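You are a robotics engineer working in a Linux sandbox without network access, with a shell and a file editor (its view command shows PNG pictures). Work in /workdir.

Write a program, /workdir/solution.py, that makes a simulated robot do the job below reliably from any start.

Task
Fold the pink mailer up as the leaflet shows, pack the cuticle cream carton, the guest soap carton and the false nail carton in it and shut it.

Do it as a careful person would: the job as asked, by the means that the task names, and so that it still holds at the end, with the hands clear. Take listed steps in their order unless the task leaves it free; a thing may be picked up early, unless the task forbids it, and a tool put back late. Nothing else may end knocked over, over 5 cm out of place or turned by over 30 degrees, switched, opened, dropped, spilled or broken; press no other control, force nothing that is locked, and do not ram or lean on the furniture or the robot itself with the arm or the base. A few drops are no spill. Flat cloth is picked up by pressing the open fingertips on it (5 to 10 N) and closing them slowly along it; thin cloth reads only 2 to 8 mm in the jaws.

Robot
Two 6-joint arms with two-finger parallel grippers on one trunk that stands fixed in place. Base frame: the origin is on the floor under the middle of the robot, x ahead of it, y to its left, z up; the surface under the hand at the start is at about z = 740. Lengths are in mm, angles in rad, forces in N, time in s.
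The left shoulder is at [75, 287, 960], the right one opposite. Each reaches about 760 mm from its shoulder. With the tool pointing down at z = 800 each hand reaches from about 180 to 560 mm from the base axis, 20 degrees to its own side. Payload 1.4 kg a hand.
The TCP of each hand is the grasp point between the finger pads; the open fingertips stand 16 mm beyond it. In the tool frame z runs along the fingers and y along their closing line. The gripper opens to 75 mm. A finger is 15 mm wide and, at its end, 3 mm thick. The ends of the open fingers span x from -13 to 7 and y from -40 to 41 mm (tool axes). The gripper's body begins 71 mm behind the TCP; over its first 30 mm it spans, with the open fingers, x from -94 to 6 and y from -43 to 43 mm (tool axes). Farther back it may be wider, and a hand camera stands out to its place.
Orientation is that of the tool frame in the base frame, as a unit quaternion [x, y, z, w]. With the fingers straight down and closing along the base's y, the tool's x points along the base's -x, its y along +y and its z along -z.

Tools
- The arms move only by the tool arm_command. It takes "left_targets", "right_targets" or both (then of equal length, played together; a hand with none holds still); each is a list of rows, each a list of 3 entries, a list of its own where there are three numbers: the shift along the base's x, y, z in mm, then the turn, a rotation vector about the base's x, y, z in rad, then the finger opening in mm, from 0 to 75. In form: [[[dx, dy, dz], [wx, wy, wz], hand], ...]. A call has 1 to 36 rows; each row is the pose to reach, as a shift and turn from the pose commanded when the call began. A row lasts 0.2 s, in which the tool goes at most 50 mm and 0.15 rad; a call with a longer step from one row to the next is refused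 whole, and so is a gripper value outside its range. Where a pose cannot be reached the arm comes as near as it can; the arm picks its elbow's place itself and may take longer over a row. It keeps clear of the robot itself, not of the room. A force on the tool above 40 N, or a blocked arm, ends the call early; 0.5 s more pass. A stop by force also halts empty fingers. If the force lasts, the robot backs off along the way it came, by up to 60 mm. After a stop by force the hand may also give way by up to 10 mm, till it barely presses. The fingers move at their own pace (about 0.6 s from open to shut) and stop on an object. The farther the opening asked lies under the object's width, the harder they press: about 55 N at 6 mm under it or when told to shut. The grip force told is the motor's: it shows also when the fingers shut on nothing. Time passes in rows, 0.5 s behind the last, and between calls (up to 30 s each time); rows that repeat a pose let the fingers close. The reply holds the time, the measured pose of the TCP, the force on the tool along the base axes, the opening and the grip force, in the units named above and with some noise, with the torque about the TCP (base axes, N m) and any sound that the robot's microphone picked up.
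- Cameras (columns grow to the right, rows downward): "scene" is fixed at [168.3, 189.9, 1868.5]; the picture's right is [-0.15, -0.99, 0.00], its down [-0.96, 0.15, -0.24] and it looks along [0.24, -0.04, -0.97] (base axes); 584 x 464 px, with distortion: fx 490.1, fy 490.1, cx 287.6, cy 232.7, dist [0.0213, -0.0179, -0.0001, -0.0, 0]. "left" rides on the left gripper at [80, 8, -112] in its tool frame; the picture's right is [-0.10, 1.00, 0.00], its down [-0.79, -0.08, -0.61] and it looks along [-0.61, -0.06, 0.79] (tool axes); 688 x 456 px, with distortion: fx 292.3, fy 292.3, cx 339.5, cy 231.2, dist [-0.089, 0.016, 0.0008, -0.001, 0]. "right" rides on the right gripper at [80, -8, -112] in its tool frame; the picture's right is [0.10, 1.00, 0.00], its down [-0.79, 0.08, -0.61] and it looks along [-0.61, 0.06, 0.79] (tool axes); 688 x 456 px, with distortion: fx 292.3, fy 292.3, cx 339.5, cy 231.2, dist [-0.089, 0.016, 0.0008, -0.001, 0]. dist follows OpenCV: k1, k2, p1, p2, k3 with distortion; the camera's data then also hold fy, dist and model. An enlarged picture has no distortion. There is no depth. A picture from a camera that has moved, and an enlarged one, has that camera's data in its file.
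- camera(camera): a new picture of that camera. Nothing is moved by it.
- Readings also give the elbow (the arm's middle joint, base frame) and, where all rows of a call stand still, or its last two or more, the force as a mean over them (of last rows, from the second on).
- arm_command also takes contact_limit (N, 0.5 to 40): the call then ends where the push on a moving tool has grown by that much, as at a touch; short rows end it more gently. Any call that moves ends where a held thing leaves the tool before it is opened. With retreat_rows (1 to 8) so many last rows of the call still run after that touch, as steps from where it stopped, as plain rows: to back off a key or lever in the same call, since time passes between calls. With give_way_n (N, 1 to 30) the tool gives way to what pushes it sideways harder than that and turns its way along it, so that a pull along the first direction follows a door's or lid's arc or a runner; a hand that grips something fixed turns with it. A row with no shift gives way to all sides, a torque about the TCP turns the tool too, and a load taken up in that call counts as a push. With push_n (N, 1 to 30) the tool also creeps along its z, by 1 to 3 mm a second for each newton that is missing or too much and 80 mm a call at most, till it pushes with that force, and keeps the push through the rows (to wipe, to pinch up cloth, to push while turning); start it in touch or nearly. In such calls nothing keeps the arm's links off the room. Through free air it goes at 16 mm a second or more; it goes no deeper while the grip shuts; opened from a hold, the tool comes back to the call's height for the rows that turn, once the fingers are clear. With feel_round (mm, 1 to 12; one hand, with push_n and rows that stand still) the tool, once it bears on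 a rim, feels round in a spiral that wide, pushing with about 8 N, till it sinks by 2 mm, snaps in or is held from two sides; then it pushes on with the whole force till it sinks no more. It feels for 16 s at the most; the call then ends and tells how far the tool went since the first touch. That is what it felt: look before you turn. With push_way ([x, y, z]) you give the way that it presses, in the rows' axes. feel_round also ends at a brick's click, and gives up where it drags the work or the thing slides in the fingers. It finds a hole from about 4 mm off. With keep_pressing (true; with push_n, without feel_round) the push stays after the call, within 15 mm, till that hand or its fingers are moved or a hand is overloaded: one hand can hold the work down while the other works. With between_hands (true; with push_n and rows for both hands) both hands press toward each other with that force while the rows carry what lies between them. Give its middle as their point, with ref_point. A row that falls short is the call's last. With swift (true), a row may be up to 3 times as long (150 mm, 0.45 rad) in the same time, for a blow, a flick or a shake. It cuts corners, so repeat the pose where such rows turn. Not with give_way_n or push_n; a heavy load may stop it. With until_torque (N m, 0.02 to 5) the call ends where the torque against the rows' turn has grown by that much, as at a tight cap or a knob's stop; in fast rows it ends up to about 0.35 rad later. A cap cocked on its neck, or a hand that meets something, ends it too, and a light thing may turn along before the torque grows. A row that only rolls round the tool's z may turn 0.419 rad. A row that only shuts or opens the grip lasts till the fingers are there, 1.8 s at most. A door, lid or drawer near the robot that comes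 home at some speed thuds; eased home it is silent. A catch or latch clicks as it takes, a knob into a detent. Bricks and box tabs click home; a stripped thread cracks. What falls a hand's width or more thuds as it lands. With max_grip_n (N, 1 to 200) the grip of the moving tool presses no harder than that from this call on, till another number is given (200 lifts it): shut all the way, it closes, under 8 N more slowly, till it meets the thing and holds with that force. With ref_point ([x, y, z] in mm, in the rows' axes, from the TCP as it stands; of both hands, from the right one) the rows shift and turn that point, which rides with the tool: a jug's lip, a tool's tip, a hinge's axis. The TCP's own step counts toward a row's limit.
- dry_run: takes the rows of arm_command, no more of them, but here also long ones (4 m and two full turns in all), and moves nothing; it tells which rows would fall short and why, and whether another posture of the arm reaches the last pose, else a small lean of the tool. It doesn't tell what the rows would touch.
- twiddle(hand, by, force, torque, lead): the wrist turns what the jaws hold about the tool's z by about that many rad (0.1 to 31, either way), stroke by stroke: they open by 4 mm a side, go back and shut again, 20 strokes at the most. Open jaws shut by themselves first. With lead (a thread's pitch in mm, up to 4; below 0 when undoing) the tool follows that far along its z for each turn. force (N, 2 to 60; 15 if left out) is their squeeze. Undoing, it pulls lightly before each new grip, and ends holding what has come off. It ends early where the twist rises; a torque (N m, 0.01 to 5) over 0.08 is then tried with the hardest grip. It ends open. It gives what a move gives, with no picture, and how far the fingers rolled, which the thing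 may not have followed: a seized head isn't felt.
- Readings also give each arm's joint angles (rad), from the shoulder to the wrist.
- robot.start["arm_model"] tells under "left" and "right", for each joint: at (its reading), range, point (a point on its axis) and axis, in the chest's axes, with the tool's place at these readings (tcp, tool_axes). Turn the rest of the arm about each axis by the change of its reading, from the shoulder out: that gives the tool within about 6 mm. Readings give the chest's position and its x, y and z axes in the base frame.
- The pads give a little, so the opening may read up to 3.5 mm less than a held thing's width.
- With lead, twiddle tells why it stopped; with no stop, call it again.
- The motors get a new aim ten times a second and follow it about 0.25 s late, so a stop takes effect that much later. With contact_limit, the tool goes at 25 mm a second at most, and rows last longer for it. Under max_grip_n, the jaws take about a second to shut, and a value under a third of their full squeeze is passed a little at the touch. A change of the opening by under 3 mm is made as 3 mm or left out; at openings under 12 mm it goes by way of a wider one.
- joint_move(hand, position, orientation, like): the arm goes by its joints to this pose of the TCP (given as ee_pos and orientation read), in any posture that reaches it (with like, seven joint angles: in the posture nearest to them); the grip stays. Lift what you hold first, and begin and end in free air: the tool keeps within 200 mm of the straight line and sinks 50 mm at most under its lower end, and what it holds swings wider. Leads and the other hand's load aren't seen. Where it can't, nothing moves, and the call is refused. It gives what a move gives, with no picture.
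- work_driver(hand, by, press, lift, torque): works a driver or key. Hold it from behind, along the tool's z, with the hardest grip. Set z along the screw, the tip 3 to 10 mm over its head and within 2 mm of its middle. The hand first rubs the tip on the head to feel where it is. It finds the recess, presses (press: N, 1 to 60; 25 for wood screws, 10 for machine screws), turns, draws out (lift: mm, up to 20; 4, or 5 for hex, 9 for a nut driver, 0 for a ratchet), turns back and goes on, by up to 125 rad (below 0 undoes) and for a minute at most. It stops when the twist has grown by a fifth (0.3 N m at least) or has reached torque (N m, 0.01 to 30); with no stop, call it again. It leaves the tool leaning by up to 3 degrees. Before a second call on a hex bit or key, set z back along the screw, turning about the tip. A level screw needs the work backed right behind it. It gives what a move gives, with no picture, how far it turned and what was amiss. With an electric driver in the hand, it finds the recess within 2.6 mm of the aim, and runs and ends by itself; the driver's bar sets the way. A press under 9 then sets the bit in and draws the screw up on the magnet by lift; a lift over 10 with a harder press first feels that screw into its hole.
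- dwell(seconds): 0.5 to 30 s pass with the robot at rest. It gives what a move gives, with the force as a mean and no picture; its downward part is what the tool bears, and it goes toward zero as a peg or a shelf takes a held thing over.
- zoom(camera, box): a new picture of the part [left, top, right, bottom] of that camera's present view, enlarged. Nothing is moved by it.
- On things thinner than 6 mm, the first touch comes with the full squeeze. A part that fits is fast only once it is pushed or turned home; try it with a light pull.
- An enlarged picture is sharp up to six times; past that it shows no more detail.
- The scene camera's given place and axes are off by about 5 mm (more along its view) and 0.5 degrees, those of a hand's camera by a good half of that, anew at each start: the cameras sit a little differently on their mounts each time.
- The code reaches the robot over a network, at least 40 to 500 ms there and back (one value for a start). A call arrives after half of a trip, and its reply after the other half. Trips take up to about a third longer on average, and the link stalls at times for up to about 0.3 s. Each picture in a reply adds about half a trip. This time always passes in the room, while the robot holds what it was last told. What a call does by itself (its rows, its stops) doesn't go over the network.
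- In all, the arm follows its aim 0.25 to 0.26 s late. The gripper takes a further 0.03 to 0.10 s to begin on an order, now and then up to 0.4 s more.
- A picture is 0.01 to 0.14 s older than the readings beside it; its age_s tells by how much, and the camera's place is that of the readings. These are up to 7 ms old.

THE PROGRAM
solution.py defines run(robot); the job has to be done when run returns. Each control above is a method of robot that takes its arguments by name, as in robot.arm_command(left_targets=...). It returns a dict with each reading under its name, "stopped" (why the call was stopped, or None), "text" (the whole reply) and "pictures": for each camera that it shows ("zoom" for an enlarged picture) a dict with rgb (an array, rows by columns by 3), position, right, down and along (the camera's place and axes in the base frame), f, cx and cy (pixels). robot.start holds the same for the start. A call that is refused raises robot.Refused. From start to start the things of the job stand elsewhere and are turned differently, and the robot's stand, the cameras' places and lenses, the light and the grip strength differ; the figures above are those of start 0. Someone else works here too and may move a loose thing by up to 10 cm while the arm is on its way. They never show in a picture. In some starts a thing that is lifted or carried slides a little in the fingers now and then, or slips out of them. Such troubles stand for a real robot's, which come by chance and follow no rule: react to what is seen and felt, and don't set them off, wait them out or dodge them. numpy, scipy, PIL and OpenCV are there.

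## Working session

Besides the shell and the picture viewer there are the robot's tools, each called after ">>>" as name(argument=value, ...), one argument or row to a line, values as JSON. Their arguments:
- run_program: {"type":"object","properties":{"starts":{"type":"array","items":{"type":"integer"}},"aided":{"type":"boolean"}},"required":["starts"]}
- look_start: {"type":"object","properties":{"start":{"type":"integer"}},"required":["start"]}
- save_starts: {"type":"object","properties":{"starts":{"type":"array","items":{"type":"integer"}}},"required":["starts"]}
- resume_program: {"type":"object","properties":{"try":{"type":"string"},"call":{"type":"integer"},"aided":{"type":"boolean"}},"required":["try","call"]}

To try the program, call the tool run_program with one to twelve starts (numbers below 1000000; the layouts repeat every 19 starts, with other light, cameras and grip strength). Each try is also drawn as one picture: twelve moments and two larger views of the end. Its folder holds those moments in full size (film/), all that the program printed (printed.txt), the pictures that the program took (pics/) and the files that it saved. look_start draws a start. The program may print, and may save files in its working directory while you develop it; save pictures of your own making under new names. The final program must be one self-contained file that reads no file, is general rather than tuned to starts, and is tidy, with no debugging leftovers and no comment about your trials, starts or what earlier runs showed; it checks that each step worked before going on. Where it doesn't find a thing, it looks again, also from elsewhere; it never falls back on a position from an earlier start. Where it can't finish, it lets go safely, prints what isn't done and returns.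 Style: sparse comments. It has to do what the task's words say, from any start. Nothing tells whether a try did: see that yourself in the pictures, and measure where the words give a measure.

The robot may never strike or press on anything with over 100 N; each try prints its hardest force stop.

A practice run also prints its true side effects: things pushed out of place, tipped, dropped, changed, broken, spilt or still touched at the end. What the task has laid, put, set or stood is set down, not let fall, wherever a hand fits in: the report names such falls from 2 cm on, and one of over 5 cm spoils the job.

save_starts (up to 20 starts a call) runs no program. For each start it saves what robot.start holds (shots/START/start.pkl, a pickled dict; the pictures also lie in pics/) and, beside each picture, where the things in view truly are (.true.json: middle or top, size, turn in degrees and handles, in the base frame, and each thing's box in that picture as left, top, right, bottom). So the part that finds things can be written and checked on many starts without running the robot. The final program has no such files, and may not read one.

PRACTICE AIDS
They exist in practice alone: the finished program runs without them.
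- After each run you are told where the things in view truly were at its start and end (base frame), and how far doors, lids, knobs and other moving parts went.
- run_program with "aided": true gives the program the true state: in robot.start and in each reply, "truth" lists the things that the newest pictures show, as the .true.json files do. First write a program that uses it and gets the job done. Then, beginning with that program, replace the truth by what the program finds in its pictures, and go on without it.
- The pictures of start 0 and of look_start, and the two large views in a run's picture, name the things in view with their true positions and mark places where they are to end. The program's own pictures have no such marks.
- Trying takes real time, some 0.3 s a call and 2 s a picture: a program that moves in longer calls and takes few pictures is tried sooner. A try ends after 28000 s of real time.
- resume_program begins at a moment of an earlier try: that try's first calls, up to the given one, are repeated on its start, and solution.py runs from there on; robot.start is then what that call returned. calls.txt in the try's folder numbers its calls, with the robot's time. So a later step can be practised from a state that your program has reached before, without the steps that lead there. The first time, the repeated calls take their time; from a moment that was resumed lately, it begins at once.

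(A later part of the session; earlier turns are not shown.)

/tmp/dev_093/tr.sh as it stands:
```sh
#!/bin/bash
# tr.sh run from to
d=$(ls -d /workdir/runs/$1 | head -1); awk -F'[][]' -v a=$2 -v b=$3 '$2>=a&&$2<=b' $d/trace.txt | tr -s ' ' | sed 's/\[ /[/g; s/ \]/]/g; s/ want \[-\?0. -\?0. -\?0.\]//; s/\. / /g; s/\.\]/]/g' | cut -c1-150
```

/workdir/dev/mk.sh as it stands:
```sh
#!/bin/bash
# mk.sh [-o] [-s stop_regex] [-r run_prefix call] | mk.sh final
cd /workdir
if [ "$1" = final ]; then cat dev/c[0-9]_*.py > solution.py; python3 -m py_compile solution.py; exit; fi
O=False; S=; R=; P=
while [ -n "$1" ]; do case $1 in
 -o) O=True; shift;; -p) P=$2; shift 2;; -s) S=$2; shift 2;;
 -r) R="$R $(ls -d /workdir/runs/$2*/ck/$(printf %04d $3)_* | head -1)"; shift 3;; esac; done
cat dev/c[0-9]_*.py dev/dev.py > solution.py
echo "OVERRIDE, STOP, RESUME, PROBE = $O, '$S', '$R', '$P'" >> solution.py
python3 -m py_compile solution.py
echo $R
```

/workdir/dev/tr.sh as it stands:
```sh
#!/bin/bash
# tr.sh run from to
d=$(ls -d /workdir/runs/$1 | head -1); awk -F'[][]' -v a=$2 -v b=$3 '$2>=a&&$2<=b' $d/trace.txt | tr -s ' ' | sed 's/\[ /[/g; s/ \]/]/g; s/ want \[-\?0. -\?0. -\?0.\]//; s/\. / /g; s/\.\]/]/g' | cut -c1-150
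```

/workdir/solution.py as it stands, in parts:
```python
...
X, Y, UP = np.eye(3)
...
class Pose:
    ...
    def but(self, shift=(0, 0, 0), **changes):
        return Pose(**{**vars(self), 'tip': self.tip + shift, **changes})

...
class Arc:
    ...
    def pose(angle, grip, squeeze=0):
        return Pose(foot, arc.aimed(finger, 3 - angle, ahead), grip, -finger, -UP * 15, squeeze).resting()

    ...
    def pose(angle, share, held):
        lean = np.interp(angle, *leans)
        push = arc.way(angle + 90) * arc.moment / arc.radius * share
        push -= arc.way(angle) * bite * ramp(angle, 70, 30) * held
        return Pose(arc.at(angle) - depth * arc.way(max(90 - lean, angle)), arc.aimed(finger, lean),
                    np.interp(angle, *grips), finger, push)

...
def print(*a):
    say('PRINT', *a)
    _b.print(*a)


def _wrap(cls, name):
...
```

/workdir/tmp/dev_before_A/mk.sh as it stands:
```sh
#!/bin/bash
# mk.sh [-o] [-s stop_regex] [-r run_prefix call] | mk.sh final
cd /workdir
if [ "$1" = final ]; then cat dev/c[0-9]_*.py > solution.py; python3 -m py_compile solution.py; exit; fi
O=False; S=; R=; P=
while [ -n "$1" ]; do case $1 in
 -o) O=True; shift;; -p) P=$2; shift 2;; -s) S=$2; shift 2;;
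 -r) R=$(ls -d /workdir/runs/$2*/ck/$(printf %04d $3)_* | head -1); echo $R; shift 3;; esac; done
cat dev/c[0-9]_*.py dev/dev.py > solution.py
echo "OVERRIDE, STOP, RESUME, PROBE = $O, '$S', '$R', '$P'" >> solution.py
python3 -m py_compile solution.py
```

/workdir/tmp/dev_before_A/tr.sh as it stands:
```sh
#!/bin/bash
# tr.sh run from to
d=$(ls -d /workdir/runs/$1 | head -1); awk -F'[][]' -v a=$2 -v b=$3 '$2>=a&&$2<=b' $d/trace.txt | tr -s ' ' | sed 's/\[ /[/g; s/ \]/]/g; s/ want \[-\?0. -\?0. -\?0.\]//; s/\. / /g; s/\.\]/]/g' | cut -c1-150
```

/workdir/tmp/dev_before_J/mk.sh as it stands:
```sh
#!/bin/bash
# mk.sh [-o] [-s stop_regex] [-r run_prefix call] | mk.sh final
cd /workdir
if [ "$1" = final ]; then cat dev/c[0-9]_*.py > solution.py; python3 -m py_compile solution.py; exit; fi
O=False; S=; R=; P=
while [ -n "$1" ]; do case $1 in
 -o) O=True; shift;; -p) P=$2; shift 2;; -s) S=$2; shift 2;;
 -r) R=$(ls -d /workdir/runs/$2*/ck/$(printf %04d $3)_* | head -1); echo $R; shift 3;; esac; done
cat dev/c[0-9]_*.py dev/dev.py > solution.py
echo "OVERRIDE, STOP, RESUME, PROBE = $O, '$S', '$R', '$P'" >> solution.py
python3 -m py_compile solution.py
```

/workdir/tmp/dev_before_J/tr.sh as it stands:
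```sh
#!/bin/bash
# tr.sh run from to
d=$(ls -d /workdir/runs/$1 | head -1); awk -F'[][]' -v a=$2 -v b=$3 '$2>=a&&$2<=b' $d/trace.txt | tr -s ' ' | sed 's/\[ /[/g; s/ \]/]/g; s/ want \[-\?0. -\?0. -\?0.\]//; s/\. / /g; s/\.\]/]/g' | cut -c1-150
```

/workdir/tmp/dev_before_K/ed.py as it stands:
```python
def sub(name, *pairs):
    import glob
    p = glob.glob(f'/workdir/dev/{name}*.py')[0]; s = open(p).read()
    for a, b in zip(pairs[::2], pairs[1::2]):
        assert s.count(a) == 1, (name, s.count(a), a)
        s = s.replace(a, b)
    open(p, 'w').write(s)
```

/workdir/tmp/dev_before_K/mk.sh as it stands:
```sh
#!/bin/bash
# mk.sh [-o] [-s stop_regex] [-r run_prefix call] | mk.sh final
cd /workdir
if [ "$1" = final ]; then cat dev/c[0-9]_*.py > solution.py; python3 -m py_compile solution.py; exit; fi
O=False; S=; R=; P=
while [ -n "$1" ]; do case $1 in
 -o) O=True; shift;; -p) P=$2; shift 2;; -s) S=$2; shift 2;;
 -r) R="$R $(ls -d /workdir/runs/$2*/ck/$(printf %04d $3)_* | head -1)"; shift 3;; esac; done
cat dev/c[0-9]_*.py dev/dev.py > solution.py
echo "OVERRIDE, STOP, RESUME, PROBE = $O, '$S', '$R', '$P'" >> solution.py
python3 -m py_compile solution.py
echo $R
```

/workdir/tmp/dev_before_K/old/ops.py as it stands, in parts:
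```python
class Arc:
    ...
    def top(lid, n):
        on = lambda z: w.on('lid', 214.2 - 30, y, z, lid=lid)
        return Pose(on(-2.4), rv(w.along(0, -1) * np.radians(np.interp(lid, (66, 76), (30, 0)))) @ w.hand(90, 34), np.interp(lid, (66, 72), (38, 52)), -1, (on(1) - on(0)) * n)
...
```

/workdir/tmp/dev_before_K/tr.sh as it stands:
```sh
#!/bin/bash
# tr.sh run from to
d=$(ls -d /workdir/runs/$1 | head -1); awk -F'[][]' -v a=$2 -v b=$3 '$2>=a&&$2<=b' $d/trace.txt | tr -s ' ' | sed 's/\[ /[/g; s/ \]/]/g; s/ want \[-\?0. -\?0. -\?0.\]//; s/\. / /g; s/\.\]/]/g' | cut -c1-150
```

```bash
cd /workdir; bash dev/tr.sh 106_start60 734 910 | grep 'seat_side<lock' | awk '{print}' | grep -E 'g [89]\.|want' | sed 's/seat_side<lock_side//'; for r in 106_start55 106_start56 106_start57 106_start58 106_start59 106_start61; do echo $r; grep 'seat_side<lock_side r' runs/$r/trace.txt | tr -s ' ' | grep -E 'g [89]\.|-1[09]\. *\]' | sed 's/\[ /[/g; s/ \]/]/g; s/ want \[-\?0. -\?0. -\?0.\]//; s/\. / /g; s/\.\]/]/g; s/seat_side<lock_side//' | cut -c1-140; done
```

```text
[754]  r tip [-12.2 -85.2 12.8] err [-0.2 -0.2 -4.2] F [-1 1.8 -0.1] g 8.3 
[755]  r tip [-15.5 -88.8 7.1] err [-3.5 -3.8 -5.9] want [0 -3 -24] F [-0.8 4.9 30.3] g 8.3 
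[756]  r tip [-13.7 -88.6 10.4] err [-1.7 -3.6 0.4] want [0 -3 -12.8] F [-2.2 2.4 23.9] g 8.3 
[763]  r tip [-1 -69.6 67.6] err [1 2.4 1.6] want [0 0 -10] F [-6 -6.4 16.1] g 0.0 
[764]  r tip [-2.4 -68.9 61.9] err [-0.4 3.1 -2.1] want [0 0 -19] F [-5.6 -6.1 25.1] g 0.0 
[786]  r tip [-14.1 -85.2 12.2] err [-2.1 -0.2 -4.8] F [-0 2.2 0.5] g 8.3 
[787]  r tip [-16.8 -89.2 6.1] err [-4.8 -4.2 -6.9] want [-0 -3 -24] F [-1.2 4.1 31] g 8.3 
[788]  r tip [-15.2 -88.9 9.9] err [-3.2 -3.9 -0.1] want [-0 -3 -12.8] F [-1.3 2.3 22.8] g 8.3 
[795]  r tip [-1.2 -71.6 68.1] err [0.8 0.4 2.1] want [0 0 -10] F [-5.3 -6 16] g 0.0 
[796]  r tip [-2.8 -71.6 63.6] err [-0.8 0.4 -0.4] want [0 0 -19] F [-5.9 -7.1 24.5] g 0.0 
[825]  r tip [-12.9 -83.8 12.6] err [-0.9 1.2 -4.4] F [-2.3 1.6 -0.3] g 8.6 
[826]  r tip [-16.3 -87.7 7.2] err [-4.3 -2.7 -5.8] want [-0 -3 -24] F [-4.1 0.9 29.7] g 8.3 
[827]  r tip [-14.2 -87.7 10.2] err [-2.2 -2.7 0.2] want [-0 -3 -12.8] F [-2.6 3.8 25.4] g 8.3 
[834]  r tip [0.1 -68.8 68.5] err [2.1 3.2 2.5] want [0 0 -10] F [-2.7 -4.6 15.4] g 0.0 
[835]  r tip [-1.3 -69 63.6] err [0.7 3 -0.4] want [0 0 -19] F [-5.5 -6.2 24.7] g 0.0 
[861]  r tip [-13.9 -85.3 13.1] err [-1.9 -0.3 -3.9] F [-2.8 0.7 1] g 8.3 
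[862]  r tip [-16.8 -88.7 7.1] err [-4.8 -3.7 -5.9] want [-0 -3 -24] F [-3.4 1.1 28.7] g 8.3 
[863]  r tip [-14.7 -87.9 10.5] err [-2.7 -2.9 0.5] want [-0 -3 -12.8] F [-3.3 1 22.4] g 8.6 
[870]  r tip [-0.1 -71 68.3] err [1.9 1 2.3] want [0 0 -10] F [-2.3 -2.8 14.5] g 0.0 
[871]  r tip [-2.2 -70.3 62.5] err [-0.2 1.7 -1.5] want [0 0 -19] F [-3.5 -7.4 25.5] g 0.0 
[896]  r tip [-13.9 -85.3 13.7] err [-1.9 -0.3 -3.3] F [-0.4 2.9 0.1] g 8.3 
[897]  r tip [-16.9 -89 7.8] err [-4.9 -4 -5.2] want [-0 -3 -24] F [1.6 5.1 27.4] g 8.3 
[898]  r tip [-14.1 -87.4 12.3] err [-2.1 -2.4 2.3] want [-0 -3 -12.8] F [-5 0.4 22.3] g 8.3 
[905]  r tip [-0.7 -69.7 68.6] err [1.3 2.3 2.6] want [0 0 -10] F [-2.8 -5.6 14.1] g 0.0 
[906]  r tip [-1.7 -69.1 64.5] err [0.3 2.9 0.5] want [0 0 -19] F [-6.1 -7 23.6] g 0.0 
106_start55
[797]  r tip [-1.4 -68.7 68.2] err [0.6 3.3 2.2] want [0 0 -10] F [-5.5 -6.6 14.9] g 0.0 
[798]  r tip [-3.5 -69 65.1] err [-1.5 3 1.1] want [0 0 -19] F [-5.7 -5.2 23.9] g 0.0 
[821]  r tip [-10.4 -87 13.6] err [1.6 -2 -3.4] F [7.2 12.5 0] g 9.4 
[822]  r tip [-13.8 -90.2 7.1] err [-1.8 -5.2 -5.9] want [0 -3 -24] F [-0.2 4.6 30.2] g 9.4 
[823]  r tip [-12.2 -90 10.7] err [-0.2 -5 0.7] want [0 -3 -12.8] F [-1.5 6 23.7] g 9.4 
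[829]  r tip [-3.9 -72.3 61.6] err [-1.9 -0.3 -4.4] want [0 0 -10] F [-0.8 -0.9 8.7] g 0.0 heard: click
[830]  r tip [-4.7 -73 57.4] err [-2.7 -1 -6.6] want [0 0 -19] F [-1.9 -0.9 20.2] g 0.0 
106_start56
[682]  r tip [-11.3 -85.4 17] err [0.7 -0.4 -0] F [1.1 3 -2.3] g 8.8 
[683]  r tip [-14.3 -89.1 10.9] err [-2.3 -4.1 -2.1] want [0 -3 -24] F [-1.9 2.5 31.6] g 8.8 
[684]  r tip [-12.6 -88.9 13.4] err [-0.6 -3.9 3.4] want [0 -3 -12.8] F [-3 1.9 27] g 8.8 
[691]  r tip [-2.2 -73.5 62.8] err [-0.2 -1.5 -3.2] want [0 0 -10] F [-1.1 -0 9.3] g 0.0 
[692]  r tip [-2.5 -72.8 60.8] err [-0.5 -0.8 -3.2] want [0 0 -19] F [-1.8 -1.5 19.6] g 0.0 
106_start57
[640]  r tip [-11.4 -87.2 17.1] err [0.6 -2.2 0.1] F [-0 2.1 -0.2] g 8.6 
[641]  r tip [-15.3 -89.2 9.8] err [-3.3 -4.2 -3.2] want [0 -3 -24] F [-4.3 1.9 32.1] g 8.6 heard: click
[642]  r tip [-13.3 -89.9 12.4] err [-1.3 -4.9 2.4] want [0 -3 -12.8] F [-5.1 0.6 25.6] g 8.6 
[648]  r tip [-5.2 -72.5 61.2] err [-3.2 -0.5 -4.8] want [0 0 -10] F [-0.7 -0.6 7.8] g 0.0 
[649]  r tip [-6.2 -72 59] err [-4.2 -0 -5] want [0 0 -19] F [-1.7 -2 20.3] g 0.0 
106_start58
[665]  r tip [-12 -85.6 16.8] err [0 -0.6 -0.2] F [3.8 6.9 0.4] g 8.9 
[666]  r tip [-15.4 -88.4 10.1] err [-3.4 -3.4 -2.9] want [-0 -3 -24] F [-6.9 0.5 32.1] g 8.9 
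[667]  r tip [-13.6 -88.4 13.1] err [-1.6 -3.4 3.1] want [-0 -3 -12.8] F [-3.5 3.6 25.3] g 8.9 
[674]  r tip [-2.6 -71.9 63.3] err [-0.6 0.1 -2.7] want [0 0 -10] F [-0.9 -0.6 9.7] g 0.0 heard: click
[675]  r tip [-2.9 -72.9 59.8] err [-0.9 -0.9 -4.2] want [0 0 -19] F [-2.2 -0.9 20.2] g 0.0 
106_start59
[640]  r tip [-11.7 -85.3 17.5] err [0.3 -0.3 0.5] F [-3.7 -1.9 -2.3] g 8.6 
[641]  r tip [-14.8 -89.2 11.2] err [-2.8 -4.2 -1.8] want [0 -3 -24] F [-2.8 0.4 32.6] g 8.6 
[642]  r tip [-13.2 -89 13.8] err [-1.2 -4 3.8] want [0 -3 -12.8] F [-5.9 0.1 25.9] g 8.6 
[649]  r tip [-2.4 -72.9 61.9] err [-0.4 -0.9 -4.1] want [0 0 -10] F [-3.4 -1.3 8.8] g 0.0 heard: click
[650]  r tip [-1.9 -73 59.3] err [0.1 -1 -4.7] want [0 0 -19] F [-3.3 -1.8 18.6] g 0.0 
106_start61
[695]  r tip [-11.6 -85.5 16.8] err [0.4 -0.5 -0.2] F [5.7 5.5 1.7] g 8.6 
[696]  r tip [-14.6 -88.7 9.8] err [-2.6 -3.7 -3.2] want [0 -3 -24] F [-6.6 0.9 34.1] g 8.6 heard: click
[697]  r tip [-13.3 -89 11.9] err [-1.3 -4 1.9] want [0 -3 -12.8] F [-4.9 1.3 25.6] g 8.6 
[704]  r tip [-3 -73.5 62.4] err [-1 -1.5 -3.6] want [0 0 -10] F [-0.2 0.6 9.7] g 0.0 
[705]  r tip [-4.5 -71.7 60.5] err [-2.5 0.3 -3.5] want [0 0 -19] F [-3.6 -0.5 19.8] g 0.0 
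```

```bash
cd /workdir; bash dev/tr.sh 106_start60 745 757; bash dev/tr.sh 106_start60 779 787;  echo; bash dev/tr.sh 108_start60 735 768; echo; bash dev/tr.sh 106_start55 778 793; echo;  bash dev/tr.sh 106_start56 674 683; echo; bash dev/tr.sh 106_start59 632 641; sed -n '/^class Arm/,$p' dev/c1_arm.py
```

```text
[745] roll_side<lock_side r tip [-13.1 -70.9 66.2] err [-1.1 -1.3 0.8] want [-0 1.8 -0.3] F [-2.2 -2.9 2.2] g 31.3 
[746] roll_side<lock_side r tip [-17.4 -68 64] err [-5.4 0.7 -3] want [0 3.5 -5] F [0.4 0.3 -1.3] g 31.3 
[747] roll_side<lock_side r tip [-17.7 -69.3 45.9] err [-5.7 2.6 -2.3] want [0 2.5 -5.5] F [-3.4 -3.4 3.6] g 19.1 
[748] roll_side<lock_side r tip [-17.5 -62.1 36.1] err [-5.5 3.8 -1.4] want [0 4 -3] F [-4.6 -6.3 3.9] g 23.8 
[749] roll_side<lock_side r tip [-17.1 -70.5 26.3] err [-5.1 4.9 -2.5] want [-0 6 -2] F [2.5 0.7 2.9] g 15.8 
[750] seat_side<lock_side r tip [-11.9 -78.2 19.6] err [0.1 1.8 2.6] F [-0.3 0.2 2.7] g 29.5 
[751] settle<seat_side r tip [-12.7 -79.2 16.8] err [-0.7 0.8 -0.2] F [1.9 2.5 1.1] g 29.5 
[752] settle<seat_side r tip [-11.1 -77.7 16.5] err [0.9 2.3 -0.5] F [-3.9 -5.3 1.2] g 29.5 
[753] settle<seat_side r tip [-10.8 -79.8 15.9] err [1.2 0.2 -1.1] F [0.3 -0.4 1.5] g 29.5 
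[754] seat_side<lock_side r tip [-12.2 -85.2 12.8] err [-0.2 -0.2 -4.2] F [-1 1.8 -0.1] g 8.3 
[755] seat_side<lock_side r tip [-15.5 -88.8 7.1] err [-3.5 -3.8 -5.9] want [0 -3 -24] F [-0.8 4.9 30.3] g 8.3 
[756] seat_side<lock_side r tip [-13.7 -88.6 10.4] err [-1.7 -3.6 0.4] want [0 -3 -12.8] F [-2.2 2.4 23.9] g 8.3 
[757] seat_side<lock_side r tip [-13 -89.2 10.5] err [0.6 -0.6 0.1] F [-3.5 -2.1 1.2] g 30.6 
[779] roll_side<lock_side r tip [-16.1 -68.8 44.5] err [-4.1 3 -3.8] want [0 2.5 -5.5] F [-3.7 -3.4 4.1] g 18.4 
[780] roll_side<lock_side r tip [-16.4 -61.4 35.3] err [-4.4 4.5 -2.2] want [0 4 -3] F [-4 -6.8 3.3] g 25.2 
[781] roll_side<lock_side r tip [-16.3 -70.9 24.8] err [-4.3 4.4 -4] want [0 6 -2] F [-0.4 -1.9 1.1] g 14.0 
[782] seat_side<lock_side r tip [-12.1 -77.5 17.8] err [-0.1 2.5 0.8] F [-3.1 -1.1 1.5] g 29.5 
[783] settle<seat_side r tip [-10.9 -77.3 17] err [1.1 2.7 -0] F [-4.6 -4 2] g 29.5 
[784] settle<seat_side r tip [-11 -77.2 16.3] err [1 2.8 -0.7] F [-2.9 -2.5 1.2] g 29.5 
[785] settle<seat_side r tip [-13.5 -82.7 12.5] err [-1.5 -2.7 -4.5] F [4.1 3.7 -0.4] g 29.5 
[786] seat_side<lock_side r tip [-14.1 -85.2 12.2] err [-2.1 -0.2 -4.8] F [-0 2.2 0.5] g 8.3 
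[787] seat_side<lock_side r tip [-16.8 -89.2 6.1] err [-4.8 -4.2 -6.9] want [-0 -3 -24] F [-1.2 4.1 31] g 8.3 

[735] roll_side<lock_side r tip [-13.8 -64.8 37.2] err [-1.8 5.1 4.8] want [0 5 -2] F [0.5 -1.8 6.6] g 21.6 
[738] roll_side<lock_side r tip [-13.5 -68.6 31.8] err [-1.5 6.7 3] want [-0 6 -2] F [3.6 -0.5 6.4] g 19.8 
[741] seat_side<lock_side r tip [-11.8 -77.7 31.6] err [0.2 2.3 1.6] F [-1.3 -1.8 2] g 29.2 
[744] seat_side<lock_side r tip [-11.9 -77.6 31.5] err [0.1 2.4 1.5] F [-1.5 -1.8 1.6] g 29.2 
[747] seat_side<lock_side r tip [-11.2 -76.8 19.8] err [0.8 3.2 2.8] F [-1.1 0.4 2.8] g 29.2 
[750] seat_side<lock_side r tip [-11.4 -76.5 19.3] err [0.6 3.5 2.3] F [-2.7 -2.5 2.3] g 29.2 
[753] settle<seat_side r tip [-10.2 -78.4 18.4] err [1.8 1.6 1.4] F [1.6 1.5 2] g 29.2 
[754] settle<seat_side r tip [-10.8 -77.2 17.8] err [1.2 2.8 0.8] F [-4.6 -4.4 1.8] g 29.2 
[755] settle<seat_side r tip [-10.1 -77.8 17.6] err [1.9 2.2 0.6] F [-3.3 -3.7 1.8] g 29.2 
[756] seat_side<lock_side r tip [-11.2 -85.9 17] err [0.8 -0.9 -0] F [3.3 4.9 1.1] g 8.6 
[759] seat_side<lock_side r tip [-11.4 -85.7 16.9] err [0.6 -0.7 -0.1] F [-1.5 0.3 1.8] g 8.6 
[762] seat_side<lock_side r tip [-11.4 -85.7 16.9] err [0.6 -0.7 -0.1] F [-1.2 -0.7 0.7] g 8.6 
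[765] seat_side<lock_side r tip [-13.9 -89.7 11.1] err [-1.9 -4.7 -1.9] want [0 -3 -24] F [-0.8 3.6 37.4] g 8.6 
[768] seat_side<lock_side r tip [-13.8 -89.7 10.8] err [-1.8 -4.7 -2.2] want [0 -3 -24] F [-1.5 2.7 35.6] g 8.6 

[778] settle<roll_side r tip [-11.1 -163 59.1] err [0.9 -0.6 0] F [-3.3 -1.2 2] g 31.0 
[779] roll_side<lock_side r tip [-13.8 -84.6 88] err [-1.8 1.5 2.2] want [-0 1.8 -0.3] F [-4.3 -3 2] g 31.0 
[780] roll_side<lock_side r tip [-13.9 -67.4 78.5] err [-1.9 3.2 1.9] want [0 3.5 -5] F [-2.9 -4.7 4.6] g 28.0 
[781] roll_side<lock_side r tip [-11.8 -59.2 57.1] err [0.2 4.7 -0.7] want [0 2.5 -5.5] F [-3.4 -4.1 4.3] g 28.1 
[782] roll_side<lock_side r tip [-12.2 -61.1 40.8] err [-0.2 4.8 3.2] want [0 4 -3] F [-2.7 -6.2 5.4] g 25.7 
[783] roll_side<lock_side r tip [-12.2 -69.3 36.4] err [-0.2 6 7.6] want [-0 6 -2] F [0.1 0.2 10.7] g 18.2 
[784] seat_side<lock_side r tip [-10.1 -75.3 20.6] err [1.9 4.7 3.6] F [-0.2 -0.3 2.3] g 29.3 
[785] settle<seat_side r tip [-10.5 -76.1 17.3] err [1.5 3.9 0.3] F [-2.9 -4 2.6] g 29.3 
[786] settle<seat_side r tip [-10.4 -77 16.7] err [1.6 3 -0.3] F [-5.3 -5.5 1.1] g 29.3 
[787] settle<seat_side r tip [-9.6 -78.6 17] err [2.4 1.4 -0] F [-3.4 -3 0.4] g 29.3 
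[788] seat_side<lock_side r tip [-11.4 -84 16.7] err [0.6 1 -0.3] F [6.3 8.6 1.9] g 12.2 
[789] seat_side<lock_side r tip [-13.1 -87.8 6.9] err [-1.1 -2.8 -6.1] want [0 -3 -24] F [1.6 3.5 28.2] g 11.0 
[790] seat_side<lock_side r tip [-8.8 -85.8 5.3] err [3.2 -0.8 -4.7] want [0 -3 -12.8] F [4.5 6.1 15.9] g 11.3 
[791] seat_side<lock_side r tip [-9.6 -91.6 4.7] err [-0.8 -5.8 -0.5] F [-5 -5.2 1.5] g 30.4 
[792] seat_side<lock_side r tip [-7.2 -84.5 75.2] err [-5.2 -12.5 -8.8] F [4.6 3.7 -2] g 0.0 
[793] seat_side<lock_side r tip [-6.4 -83.5 68.4] err [-4.4 -11.5 -4.6] F [-4.9 -3.9 3.2] g 0.0 

[674] roll_side<lock_side r tip [-13.4 -67.7 78.2] err [-1.4 2.9 1.5] want [-0 3.5 -5] F [1.7 -1.3 0.8] g 28.5 
[675] roll_side<lock_side r tip [-13.4 -60.1 57] err [-1.4 3.8 -0.8] want [0 2.5 -5.5] F [-1.7 -2.5 3.7] g 28.0 
[676] roll_side<lock_side r tip [-12.4 -60.2 41.8] err [-0.4 5.7 4.2] want [-0 4 -3] F [-4.4 -7.3 5.6] g 25.8 
[677] roll_side<lock_side r tip [-12.5 -68.8 37.3] err [-0.5 6.5 8.5] want [-0 6 -2] F [-0.6 -1.3 13.6] g 17.8 
[678] seat_side<lock_side r tip [-10.2 -74.2 20.5] err [1.8 5.8 3.5] F [0.4 -0.2 2.8] g 28.8 
[679] settle<seat_side r tip [-10.1 -76.9 16.5] err [1.9 3.1 -0.5] F [1.5 2.5 1.6] g 28.8 
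[680] settle<seat_side r tip [-10.4 -76.7 17] err [1.6 3.3 -0] F [-1.8 -0.3 1.1] g 29.0 
[681] settle<seat_side r tip [-11.1 -77.4 16.3] err [0.9 2.6 -0.7] F [-1.6 -1 0.3] g 29.0 
[682] seat_side<lock_side r tip [-11.3 -85.4 17] err [0.7 -0.4 -0] F [1.1 3 -2.3] g 8.8 
[683] seat_side<lock_side r tip [-14.3 -89.1 10.9] err [-2.3 -4.1 -2.1] want [0 -3 -24] F [-1.9 2.5 31.6] g 8.8 

[632] roll_side<lock_side r tip [-9.1 -62.3 42.5] err [2.9 3.6 4.9] want [0 4 -3] F [-0.1 -1.9 0] g 25.0 stopped in row 4 (right hand): the held thing
[633] take_up<roll_side l tip [-25.1 84 34] err [-1.8 1.6 -1.2] want [0 0 -20] F [-2.7 0.1 10.7] g 9.0 
[634] roll_side<lock_side r tip [-11 -60.4 40.4] err [1 5.5 2.9] want [0 4 -3] F [-5.2 -6.5 4.7] g 25.3 
[635] roll_side<lock_side r tip [-11.6 -68.4 36.4] err [0.4 6.9 7.6] want [-0 6 -2] F [0.2 -1.4 15.2] g 17.6 
[636] seat_side<lock_side r tip [-11.2 -73.7 19.7] err [0.8 6.3 2.7] F [-0.5 0.5 3.3] g 29.1 
[637] settle<seat_side r tip [-12.1 -76.1 14.2] err [-0.1 3.9 -2.8] F [3.8 4 -0.2] g 29.1 
[638] settle<seat_side r tip [-11.1 -76.4 17.2] err [0.9 3.6 0.2] F [-3.2 -2.2 0.9] g 29.1 
[639] settle<seat_side r tip [-11.7 -78.1 17] err [0.3 1.9 -0] F [2.5 2.1 1.6] g 29.1 
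[640] seat_side<lock_side r tip [-11.7 -85.3 17.5] err [0.3 -0.3 0.5] F [-3.7 -1.9 -2.3] g 8.6 
[641] seat_side<lock_side r tip [-14.8 -89.2 11.2] err [-2.8 -4.2 -1.8] want [0 -3 -24] F [-2.8 0.4 32.6] g 8.6 
class Arm:
    """One arm with the errors of its readings: joint zeros, sag, the base's place, the camera's, and its reach."""

    GIVE = 1e-3 / vec(330, 330, 330, 17, 11.5, 11.5)
    FLEX = 1e-3 / 1100
    FRICTION = np.radians([0.12, 0.15, 0.15, 0.33, 0.33, 0.4])
    PLAY = np.radians(0.08)
    SPREAD = np.r_[np.radians([1, 1, 1, 2.5, 1.5, 2.5]), [1e-5] * 2, np.radians([0.8] * 3), [8] * 3,
                   np.radians([0.4] * 3), [2.5] * 3, 15]

    def __init__(self, name, start):
        self.name = name
        self.chain = Chain(start['arm_model'][name], vec(*start['chest position']).round(-1))
        self.error = np.zeros(len(self.SPREAD))
        self.lead = np.zeros(6)
        self.read(start)
        self.let_rest()
        self.goal = self.now(Pose(UP, DOWN, self.opening))
        self.trail = []

    def read(self, reply):
        self.p = vec(*reply[self.name + '_ee_pos'])
        self.R = Rot.from_quat(reply[self.name + '_orientation']).as_matrix()
        self.opening = reply[self.name + '_opening']
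        self.felt = vec(*reply[self.name + '_contact_force'])
        self.q = self.chain.ik(self.p, self.R)

    def let_rest(self, force=(0, 0, 0)):
        """The reading tells what the motors were last told, but for friction and for a push that they keep up."""
        self.told = self.chain.fk(self.q + self.lead + self.GIVE * self.torque(self.q, Pose(UP, DOWN, force=force)))[:2]

    def relax(self, force=(0, 0, 0)):
        self.let_rest(force)
        self.goal = self.now()

    def narrow(self):
        """A joint meets its stop early by the error of its zero, and a short arm is straight early."""
        self.chain.limits -= np.c_[np.minimum(self.error[:6], 0), np.maximum(self.error[:6], 0)]
        self.chain.limits[2, 0] = Chain.STRAIGHT - self.chain.bend - 0.01 * min(self.error[20], 0)

    def levers(self, q):
        p, _, points, _ = self.chain.fk(q)
        return (p - points[1:3]) @ heading(np.degrees(q[0])) - 300

    def stretch(self, q, points):
        return unit(points[3] - points[1]) / (1 + ((q[2] + self.chain.bend) / 0.5) ** 2)

    def true(self, read):
        q = read + self.error[:6] + self.PLAY * -self.lead / self.FRICTION
        q[1:3] += self.error[6:8] * self.levers(q)
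        p, R, points, _ = self.chain.fk(q)
        p = p + self.error[20] * self.stretch(read, points)
        base, pivot = rv(self.error[8:11]), self.chain.foot + UP * 900
        return base @ (p - pivot) + pivot + self.error[11:14], base @ R

    def twists(self, eye, eye_axes):
        """How each error turns and shifts the hand's camera."""
        _, _, points, axes = self.chain.fk(self.q)
        turn = np.r_[axes, axes[1:3] * self.levers(self.q)[:, None], np.eye(3), np.zeros((3, 3)),
                     eye_axes.T, np.zeros((4, 3))]
        about = np.r_[points, points[1:3], [self.chain.foot + UP * 900] * 6, [eye] * 7]
        shift = np.cross(about, turn)
        shift[11:14], shift[17:20], shift[20] = np.eye(3), eye_axes.T, self.stretch(self.q, points)
        return np.c_[turn, shift]

    def eye(self, p, R):
        """The true place of the camera that is read at p, R."""
        tcp, tool = self.true(self.q - self.FLEX * self.torque(self.q, self.goal))
        fix = tool @ self.R.T
        return tcp + fix @ (p - self.p + R @ self.error[17:20]), fix @ R @ rv(self.error[14:17])

    def now(self, like=None):
        """The true present pose, told by the same fingertip as the goal."""
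        like = like or self.goal
        p, R = self.true(self.q - self.FLEX * self.torque(self.q, like))
        return like.but(tip=p + R @ like.offset, R=R, force=(0, 0, 0))

    def torque(self, q, pose):
        p, R, points, axes = self.chain.fk(q)
        return np.cross(axes, p + R @ pose.offset - points) @ pose.force

    def joints(self, pose):
        p, R = pose.tcp, pose.R
        for _ in range(3):
            q = self.chain.ik(p, R)
            true_p, true_R = self.true(q)
            p, R = p + pose.tcp - true_p, pose.R @ true_R.T @ R
        return self.chain.ik(p, R)

    def reaches(self, *poses, slack=0.03):
        return all(self.chain.slack(self.joints(pose)).min() > slack for pose in poses)

    def leaned(self, pose):
        """The pose with the fingers swung outward as far as it takes to reach it."""
        axis = np.cross(heading(bearing(pose.tip - self.chain.foot)), UP)
        for lean in range(0, 65, 3):
            tried = pose.but(R=turn(axis, lean) @ pose.R)
            if self.chain.slack(self.joints(tried))[:4].min() > 0.05:
                return tried
        return pose

    def rows(self, poses):
        """Rows that lead the soft joints through the poses, ahead by their friction and the force."""
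        out = []
        (p0, R0), before = self.told, self.joints(self.goal)
        for pose in poses:
            q = self.joints(pose)
            self.lead = np.clip(self.lead + 3 * (q - before), -self.FRICTION, self.FRICTION)
            before = q
            p, R = self.chain.fk(q + self.lead + (self.GIVE + self.FLEX) * self.torque(q, pose))[:2]
            shift, spin = p - self.told[0], log(R @ self.told[1].T)
            share = 1 / max(1, norm(shift) / 49, norm(spin) / 0.145)
            p, R = self.told = self.told[0] + share * shift, rv(share * spin) @ self.told[1]
            out.append([(p - p0).tolist(), log(R @ R0.T).tolist(), float(np.clip(pose.grip - pose.squeeze, 0, 75))])
        self.goal = poses[-1]
        return out


class Arms:
    """Both arms, moved in true coordinates."""

    def __init__(self, robot):
        self.robot = robot
        self.left, self.right = self.both = Arm('left', robot.start), Arm('right', robot.start)
        self.clicks = 0

    def call(self, control, **arguments):
        try:
            reply = getattr(self.robot, control)(**arguments)
        except self.robot.Refused as refusal:
            raise Failed(f'the robot refused: {refusal}') from None
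        if 'left_ee_pos' in reply:
            for arm in self.both:
                arm.read(reply)
        self.clicks += len(re.findall(r'heard.*click', reply['text']))
        return reply

    def move(self, paths, speed=35.0, **options):
        """Plays {arm: poses}, speed in mm a row."""
        steps = {}
        for arm, path in paths.items():
            steps[arm] = []
            for at, pose in zip([arm.goal, *path], path):
                n = int(np.ceil(max(norm(pose.tcp - at.tcp) / speed, norm(pose.force - at.force) / 3, 0.5,
                                    norm(log(pose.R @ at.R.T)) / min(0.11, 0.015 * speed))))
                steps[arm] += [at.toward(pose, (i + 1) / n) for i in range(n)]
            if not arm.reaches(*steps[arm], slack=min(arm.chain.slack(arm.joints(arm.goal)).min() - 0.03, 0)):
                raise Failed(f'the {arm.name} hand cannot reach {path[-1].tip.round()}')
        count = max(map(len, steps.values()))
        first = 0
        while first < count:
            rows = range(first, min(count, first + 36))
            parts = {arm: [poses[min(i, len(poses) - 1)] for i in rows] for arm, poses in steps.items()}
            before = [(arm.told, arm.goal) for arm in parts]
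            try:
                targets = {arm.name + '_targets': arm.rows(part) for arm, part in parts.items()}
                reply = self.call('arm_command', **targets, **options)
            except Failed:
                for arm, state in zip(parts, before):
                    arm.told, arm.goal = state
                raise
            stop = reply['stopped'] or ''.join(re.findall(r'.*out of reach.*', reply['text']))
            row = re.search(r'row (\d+)', stop)
            played = int(row[1]) if row else len(rows)
            for arm, part in parts.items():
                arm.trail += part[:played]
            first += played
            if reply['stopped']:
                self.take_up(steps, stop)
                first = min(first, count - 1)
            elif stop:
                for arm in parts:
                    arm.relax(arm.trail[-1].force)
            if stop and 'left the tool' not in stop:
                raise Blocked(stop)

    def take_up(self, moving, stop):
        """After a stop the arms that moved rest where they are; the other is told again if it has given way."""
        for arm in moving:
            arm.lead = np.zeros(6)
            arm.relax()
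        for arm in self.both:
            goal, push = arm.goal, -UP * max(arm.felt[2], 0)
            if arm not in moving and (arm.name in stop or push[2] > goal.force[2] / 2):
                arm.relax(push)
                arm.goal.force = push
                self.move({arm: [goal]})

    def swing(self, ways):
        """Takes the hands along {arm: stations} by turning each joint evenly."""
        paths = {arm: [] for arm in ways}
        for arm, way in ways.items():
            arm.relax()
            arm.trail = [arm.goal]
            for start, end in zip([arm.goal, *way], way):
                a, b = arm.joints(start), arm.joints(end)
                for share in np.linspace(0, 1, int(abs(b - a).max() / 0.09) + 2)[1:]:
                    (p, R), pose = arm.true(a + share * (b - a)), start.toward(end, share)
                    paths[arm].append(pose.but(tip=p + R @ pose.offset, R=R))
                paths[arm].append(end)
            paths[arm].append(way[-1])
        self.move(paths, 45)
        for arm in ways:
            arm.trail = [arm.goal]
```

```bash
cd /workdir; cat > tmp/peek.py <<'E'
def run(robot):
    T = {}
    for c in ('right', 'left', 'scene'):
        r = robot.camera(camera=c)
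        for t in r['truth']:
            if 'now' in t:
                T[t['name'].replace('pink mailer ', '')] = t['now']
    print({k: v for k, v in T.items() if 'right' in k or k in ('front wall', 'back wall')})
E
cp tmp/peek.py solution.py; sed -n 712,724p runs/106_start60/calls.txt
```

```text
712 1182.7 s arm_command
713 1184.4 s arm_command
714 1185.3 s arm_command
715 1186.5 s arm_command
716 1189.0 s arm_command
717 1189.9 s arm_command
718 1191.0 s arm_command
719 1192.0 s arm_command
720 1194.1 s arm_command
721 1197.4 s arm_command
722 1199.8 s arm_command
723 1202.5 s arm_command
724 1205.4 s arm_command
```

>>> resume_program(
  try="106_start60",
  call=715,
  aided=true,
)

```text
start 60: the program ran to its end; ended at 1187 s after 3 calls; force stops 0; side effects: gift right side is still touched; gift right inner is still touched; gift left side is still touched; gift left inner is still touched; picture: runs/109_start60/film.png
truly, at the start (base frame, mm): pink mailer middle [420.0, 247.0, 741.0], turned -68.0 degrees; cuticle cream carton middle [464.0, -187.0, 753.0], turned -30.0 degrees; pink mailer top [424.0, 249.0, 743.0], turned -68.0 degrees; guest soap carton middle [494.0, -135.0, 752.0], turned -30.0 degrees; false nail carton middle [524.0, -81.0, 752.0], turned -30.0 degrees; pink mailer front wall middle [344.0, 216.0, 741.0], turned to 0.0 degrees (shut 90.0, open 0.0); pink mailer left front ear middle [304.0, 316.0, 741.0], turned to -0.0 degrees (shut 90.0, open 0.0); pink mailer left outer wall middle [375.0, 358.0, 741.0], turned to -0.0 degrees (shut 90.0, open 0.0); pink mailer right front ear middle [386.0, 117.0, 741.0], turned to -0.0 degrees (shut 90.0, open 0.0); pink mailer left wall top middle [361.0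, 391.0, 741.0], turned to -0.0 degrees (shut 90.0, open 0.0); pink mailer back wall middle [497.0, 279.0, 741.0], turned to -0.0 degrees (shut 90.0, open 0.0); folded purple t-shirt middle [506.0, -463.0, 769.0], turned -89.0 degrees; pink mailer right outer wall middle [466.0, 136.0, 741.0], turned to -0.0 degrees (shut 90.0, open 0.0); pink mailer left back ear middle [455.0, 378.0, 741.0], turned to 0.0 degrees (shut 90.0, open 0.0); pink mailer left inner wall middle [348.0, 422.0, 741.0], turned to -0.0 degrees (shut 90.0, open 0.0); folded purple t-shirt middle [512.0, -458.0, 749.0], turned -91.0 degrees
truly, at the end (base frame, mm): pink mailer middle [355.0, 241.0, 741.0], turned -74.0 degrees; cuticle cream carton middle [464.0, -187.0, 753.0], turned -30.0 degrees; guest soap carton middle [494.0, -135.0, 752.0], turned -30.0 degrees; false nail carton middle [524.0, -81.0, 752.0], turned -30.0 degrees; pink mailer left front ear middle [302.0, 315.0, 772.0], turned to 89.8 degrees (shut 90.0, open 0.0); pink mailer right front ear middle [350.0, 152.0, 772.0], turned to 90.0 degrees (shut 90.0, open 0.0); pink mailer right inner wall middle [376.0, 168.0, 779.0], turned to 119.8 degrees (shut 90.0, open 0.0); pink mailer right outer wall middle [379.0, 157.0, 773.0], turned to 90.4 degrees (shut 90.0, open 0.0); pink mailer right wall top middle [379.0, 160.0, 807.0], turned to 48.0 degrees (shut 90.0, open 0.0); pink mailer left inner wall middle [332.0, 320.0, 773.0], turned to 86.2 degrees (shut 90.0, open 0.0); pink mailer left outer wall middle [330.0, 326.0, 773.0], turned to 90.3 degrees (shut 90.0, open 0.0); pink mailer left wall top middle [331.0, 322.0, 804.0], turned to 94.2 degrees (shut 90.0, open 0.0); pink mailer front wall middle [305.0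, 227.0, 773.0], turned to 88.7 degrees (shut 90.0, open 0.0); pink mailer right lid wing middle [434.0, 160.0, 854.0], turned to 0.1 degrees (shut 90.0, open 0.0); pink mailer left lid wing middle [378.0, 352.0, 854.0], turned to 1.3 degrees (shut 90.0, open 0.0); pink mailer back wall middle [405.0, 256.0, 773.0], turned to 89.1 degrees (shut 90.0, open 0.0)
truly, parts that move: pink mailer front wall turns from 90 (shut) to 0 (open) degrees: 0 at the start, 0 to 88.7 on the way, 88.7 at the end; pink mailer left front ear turns from 90 (shut) to 0 (open) degrees: -0 at the start, -0 to 89.8 on the way, 89.8 at the end; pink mailer left outer wall turns from 90 (shut) to 0 (open) degrees: -0 at the start, -0 to 90.3 on the way, 90.3 at the end; pink mailer right front ear turns from 90 (shut) to 0 (open) degrees: -0 at the start, -0 to 90.2 on the way, 90 at the end; pink mailer left wall top turns from 90 (shut) to 0 (open) degrees: -0 at the start, -0 to 94.6 on the way, 94.2 at the end; pink mailer back wall turns from 90 (shut) to 0 (open) degrees: -0 at the start, -0 to 89.1 on the way, 89.1 at the end; pink mailer right outer wall turns from 90 (shut) to 0 (open) degrees: -0 at the start, -0 to 90.4 on the way, 90.4 at the end; pink mailer left back ear turns from 90 (shut) to 0 (open) degrees: 0 at the start, 0 to 89.8 on the way, 89.8 at the end
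{'right front ear': 90.0, 'right inner wall': 119.8, 'right outer wall': 90.4, 'right wall top': 48.0, 'right back ear': 90.0, 'front wall': 88.7, 'right lid wing': 0.1, 'back wall': 89.1}
```

>>> resume_program(
  try="106_start60",
  call=722,
  aided=true,
)

```text
start 60: the program ran to its end; ended at 1201 s after 3 calls; force stops 0; side effects: gift right side is still touched; gift right inner is still touched; gift left side is still touched; gift left inner is still touched; picture: runs/110_start60/film.png
truly, at the start (base frame, mm): pink mailer middle [420.0, 247.0, 741.0], turned -68.0 degrees; cuticle cream carton middle [464.0, -187.0, 753.0], turned -30.0 degrees; pink mailer top [424.0, 249.0, 743.0], turned -68.0 degrees; guest soap carton middle [494.0, -135.0, 752.0], turned -30.0 degrees; false nail carton middle [524.0, -81.0, 752.0], turned -30.0 degrees; pink mailer front wall middle [344.0, 216.0, 741.0], turned to 0.0 degrees (shut 90.0, open 0.0); pink mailer left front ear middle [304.0, 316.0, 741.0], turned to -0.0 degrees (shut 90.0, open 0.0); pink mailer left outer wall middle [375.0, 358.0, 741.0], turned to -0.0 degrees (shut 90.0, open 0.0); pink mailer right front ear middle [386.0, 117.0, 741.0], turned to -0.0 degrees (shut 90.0, open 0.0); pink mailer left wall top middle [361.0, 391.0, 741.0], turned to -0.0 degrees (shut 90.0, open 0.0); pink mailer back wall middle [497.0, 279.0, 741.0], turned to -0.0 degrees (shut 90.0, open 0.0); folded purple t-shirt middle [506.0, -463.0, 769.0], turned -89.0 degrees; pink mailer right outer wall middle [466.0, 136.0, 741.0], turned to -0.0 degrees (shut 90.0, open 0.0); pink mailer left back ear middle [455.0, 378.0, 741.0], turned to 0.0 degrees (shut 90.0, open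 0.0); pink mailer left inner wall middle [348.0, 422.0, 741.0], turned to -0.0 degrees (shut 90.0, open 0.0); folded purple t-shirt middle [512.0, -458.0, 749.0], turned -91.0 degrees
truly, at the end (base frame, mm): pink mailer middle [355.0, 241.0, 741.0], turned -74.0 degrees; cuticle cream carton middle [464.0, -187.0, 753.0], turned -30.0 degrees; guest soap carton middle [494.0, -135.0, 752.0], turned -30.0 degrees; false nail carton middle [524.0, -81.0, 752.0], turned -30.0 degrees; pink mailer right front ear middle [350.0, 151.0, 772.0], turned to 89.9 degrees (shut 90.0, open 0.0); pink mailer left front ear middle [303.0, 315.0, 772.0], turned to 89.8 degrees (shut 90.0, open 0.0); pink mailer right outer wall middle [379.0, 157.0, 773.0], turned to 90.4 degrees (shut 90.0, open 0.0); pink mailer right inner wall middle [377.0, 162.0, 777.0], turned to 118.5 degrees (shut 90.0, open 0.0); pink mailer left inner wall middle [332.0, 320.0, 773.0], turned to 86.3 degrees (shut 90.0, open 0.0); pink mailer left outer wall middle [330.0, 326.0, 773.0], turned to 90.3 degrees (shut 90.0, open 0.0); pink mailer left wall top middle [331.0, 322.0, 804.0], turned to 94.1 degrees (shut 90.0, open 0.0); pink mailer right wall top middle [378.0, 160.0, 806.0], turned to 61.2 degrees (shut 90.0, open 0.0); pink mailer front wall middle [304.0, 227.0, 773.0], turned to 88.9 degrees (shut 90.0, open 0.0); pink mailer left lid wing middle [377.0, 352.0, 854.0], turned to 1.3 degrees (shut 90.0, open 0.0); pink mailer back wall middle [404.0, 256.0, 773.0], turned to 89.2 degrees (shut 90.0, open 0.0); pink mailer right lid wing middle [434.0, 160.0, 854.0], turned to 0.1 degrees (shut 90.0, open 0.0)
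truly, parts that move: pink mailer front wall turns from 90 (shut) to 0 (open) degrees: 0 at the start, 0 to 88.9 on the way, 88.9 at the end; pink mailer left front ear turns from 90 (shut) to 0 (open) degrees: -0 at the start, -0 to 89.8 on the way, 89.8 at the end; pink mailer left outer wall turns from 90 (shut) to 0 (open) degrees: -0 at the start, -0 to 90.3 on the way, 90.3 at the end; pink mailer right front ear turns from 90 (shut) to 0 (open) degrees: -0 at the start, -0 to 90 on the way, 89.9 at the end; pink mailer left wall top turns from 90 (shut) to 0 (open) degrees: -0 at the start, -0 to 94.2 on the way, 94.1 at the end; pink mailer back wall turns from 90 (shut) to 0 (open) degrees: -0 at the start, -0 to 89.2 on the way, 89.2 at the end; pink mailer right outer wall turns from 90 (shut) to 0 (open) degrees: -0 at the start, -0 to 90.5 on the way, 90.4 at the end; pink mailer left back ear turns from 90 (shut) to 0 (open) degrees: 0 at the start, 0 to 0 on the way, 0 at the end
{'right front ear': 89.9, 'right outer wall': 90.4, 'right inner wall': 118.5, 'right wall top': 61.2, 'front wall': 88.9, 'back wall': 89.2, 'right lid wing': 0.1}
```

```bash
cd /workdir; cp tmp/final_107.py solution.py; cat runs/109_start60/printed.txt runs/110_start60/printed.txt; ls runs/110_start60/pics
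```

```text
{'right front ear': 90.0, 'right inner wall': 119.8, 'right outer wall': 90.4, 'right wall top': 48.0, 'right back ear': 90.0, 'front wall': 88.7, 'right lid wing': 0.1, 'back wall': 89.1}
{'right front ear': 89.9, 'right outer wall': 90.4, 'right inner wall': 118.5, 'right wall top': 61.2, 'front wall': 88.9, 'back wall': 89.2, 'right lid wing': 0.1}
788_right.json
788_right.png
789_left.json
789_left.png
790_scene.json
790_scene.png
```

```bash
cd /workdir; cmp solution.py tmp/final_107.py && echo same; cp -r dev tmp/dev_before_L; sed -n '/^class Pose/,/^class Failed/p' dev/c0_base.py | head -60; grep -n "def aimed" -A8 dev/c0_base.py; cat dev/ed.py; ls runs/106_start55/ck | grep lock
```

```text
same
72:def aimed(facing=0.0, ahead=0.0, left=0.0):
73-    """A hand whose camera is opposite to `facing`, its fingertips swung ahead and to the left."""
74-    return rz(facing) @ turn(Y, -ahead) @ turn(X, left) @ DOWN
75-
76-
def sub(name, *pairs):
    import glob
    p = glob.glob(f'/workdir/dev/{name}*.py')[0]; s = open(p).read()
    for a, b in zip(pairs[::2], pairs[1::2]):
        assert s.count(a) == 1, (name, s.count(a), a)
        s = s.replace(a, b)
    open(p, 'w').write(s)
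0529_lock_side_1.pkl
0767_lock_side_-1.pkl
0802_lock_side_-1.pkl
```

```bash
cd /workdir; sed -n '/^class Pose/,$p' dev/c0_base.py dev/c1_arm.py | head -60; grep -h "obs.*inner[LR]" runs/10[3-6]_*/log.txt | grep -oE "outer[LR]=(4[4-9]|5[0-9])[^ ]* top[LR]=[^ ]* inner[LR]=[^ ]*" | sort | uniq | awk '{print}' | tail -30
```

```text
class Pose:
    """Where a fingertip is to be: finger 0 is the middle, +1 and -1 the pads on either side."""

    def __init__(self, tip, R, grip=0.0, finger=0, force=(0, 0, 0), squeeze=0.0):
        self.tip, self.R, self.grip, self.finger = np.array(tip, float), R, grip, finger
        self.force, self.squeeze = np.array(force, float), squeeze

    @property
    def offset(self):
        return vec(0, self.finger * self.grip / 2, 18)

    @property
    def tcp(self):
        return self.tip - self.R @ self.offset

    def resting(self):
        """Raised so that the fingertip's lowest corner is at the height given for the tip."""
        sides = [self.finger * 3, 0] if self.finger else [-3 - self.grip / 2, 3 + self.grip / 2]
        return self.but(-UP * min(self.R[2] @ (x, y, 0) for x in (-4, 6) for y in sides))

    def but(self, shift=(0, 0, 0), **changes):
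        return Pose(**{**vars(self), 'tip': self.tip + shift, **changes})

    def toward(self, other, share):
        def mix(a, b):
            return a + (b - a) * share
        return Pose(mix(self.tip, other.tip), rv(log(other.R @ self.R.T) * share) @ self.R,
                    mix(self.grip, other.grip), mix(self.finger, other.finger), mix(self.force, other.force),
                    other.squeeze)


class Arm:
    """One arm with the errors of its readings: joint zeros, sag, the base's place, the camera's, and its reach."""

    GIVE = 1e-3 / vec(330, 330, 330, 17, 11.5, 11.5)
    FLEX = 1e-3 / 1100
    FRICTION = np.radians([0.12, 0.15, 0.15, 0.33, 0.33, 0.4])
    PLAY = np.radians(0.08)
    SPREAD = np.r_[np.radians([1, 1, 1, 2.5, 1.5, 2.5]), [1e-5] * 2, np.radians([0.8] * 3), [8] * 3,
                   np.radians([0.4] * 3), [2.5] * 3, 15]

    def __init__(self, name, start):
        self.name = name
        self.chain = Chain(start['arm_model'][name], vec(*start['chest position']).round(-1))
        self.error = np.zeros(len(self.SPREAD))
        self.lead = np.zeros(6)
        self.read(start)
        self.let_rest()
        self.goal = self.now(Pose(UP, DOWN, self.opening))
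        self.trail = []

    def read(self, reply):
        self.p = vec(*reply[self.name + '_ee_pos'])
        self.R = Rot.from_quat(reply[self.name + '_orientation']).as_matrix()
        self.opening = reply[self.name + '_opening']
        self.felt = vec(*reply[self.name + '_contact_force'])
        self.q = self.chain.ik(self.p, self.R)

    def let_rest(self, force=(0, 0, 0)):
        """The reading tells what the motors were last told, but for friction and for a push that they keep up."""
outerR=47~0 topR=49~2/34! innerR=54~3/70!
outerR=51~0 topR=32~3/33 innerR=72~3/72
outerR=51~0/50 topR=38~2/31! innerR=16~2/23!
outerR=52~0/51 topR=45~3/49! innerR=70~3/65!
```

```bash
cd /workdir/dev; cat > /tmp/e1.py <<'E'
from ed import sub
sub('c7', '''    The push starts close to the two creases: farther out only the inner one would bend.
''', '''    The push starts close to the two creases: farther out only the inner one would bend.
    A wall that has sprung back from an earlier roll is pressed on its very top.
''', '''(90, 15, (-2.5, -5.5), 19))]
''', '''(90, 15, (-2.5, -5.5), 19))]
    if top + inner > 70:
        curl = [*[pose(90, top, inner, 45, (-3, 0), 2).but(UP * 5)] * 2,
                *(pose(90, a, inner, 45, (-4, -15), 2) for a in (60, 97))]
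''')
E
PYTHONPATH=. python3 /tmp/e1.py; cd ..; cat > tmp/stop_lock.py <<'E'


@_wrap(Job, 'lock_side')
def _(old, self, s):
    old(self, s)
    raise SystemExit
E
bash dev/mk.sh -p 'roll_side|seat_side' -r 106_start60 734; cat tmp/stop_lock.py >> solution.py
```

```text
/workdir/runs/106_start60/ck/0734_lock_side_-1.pkl
```

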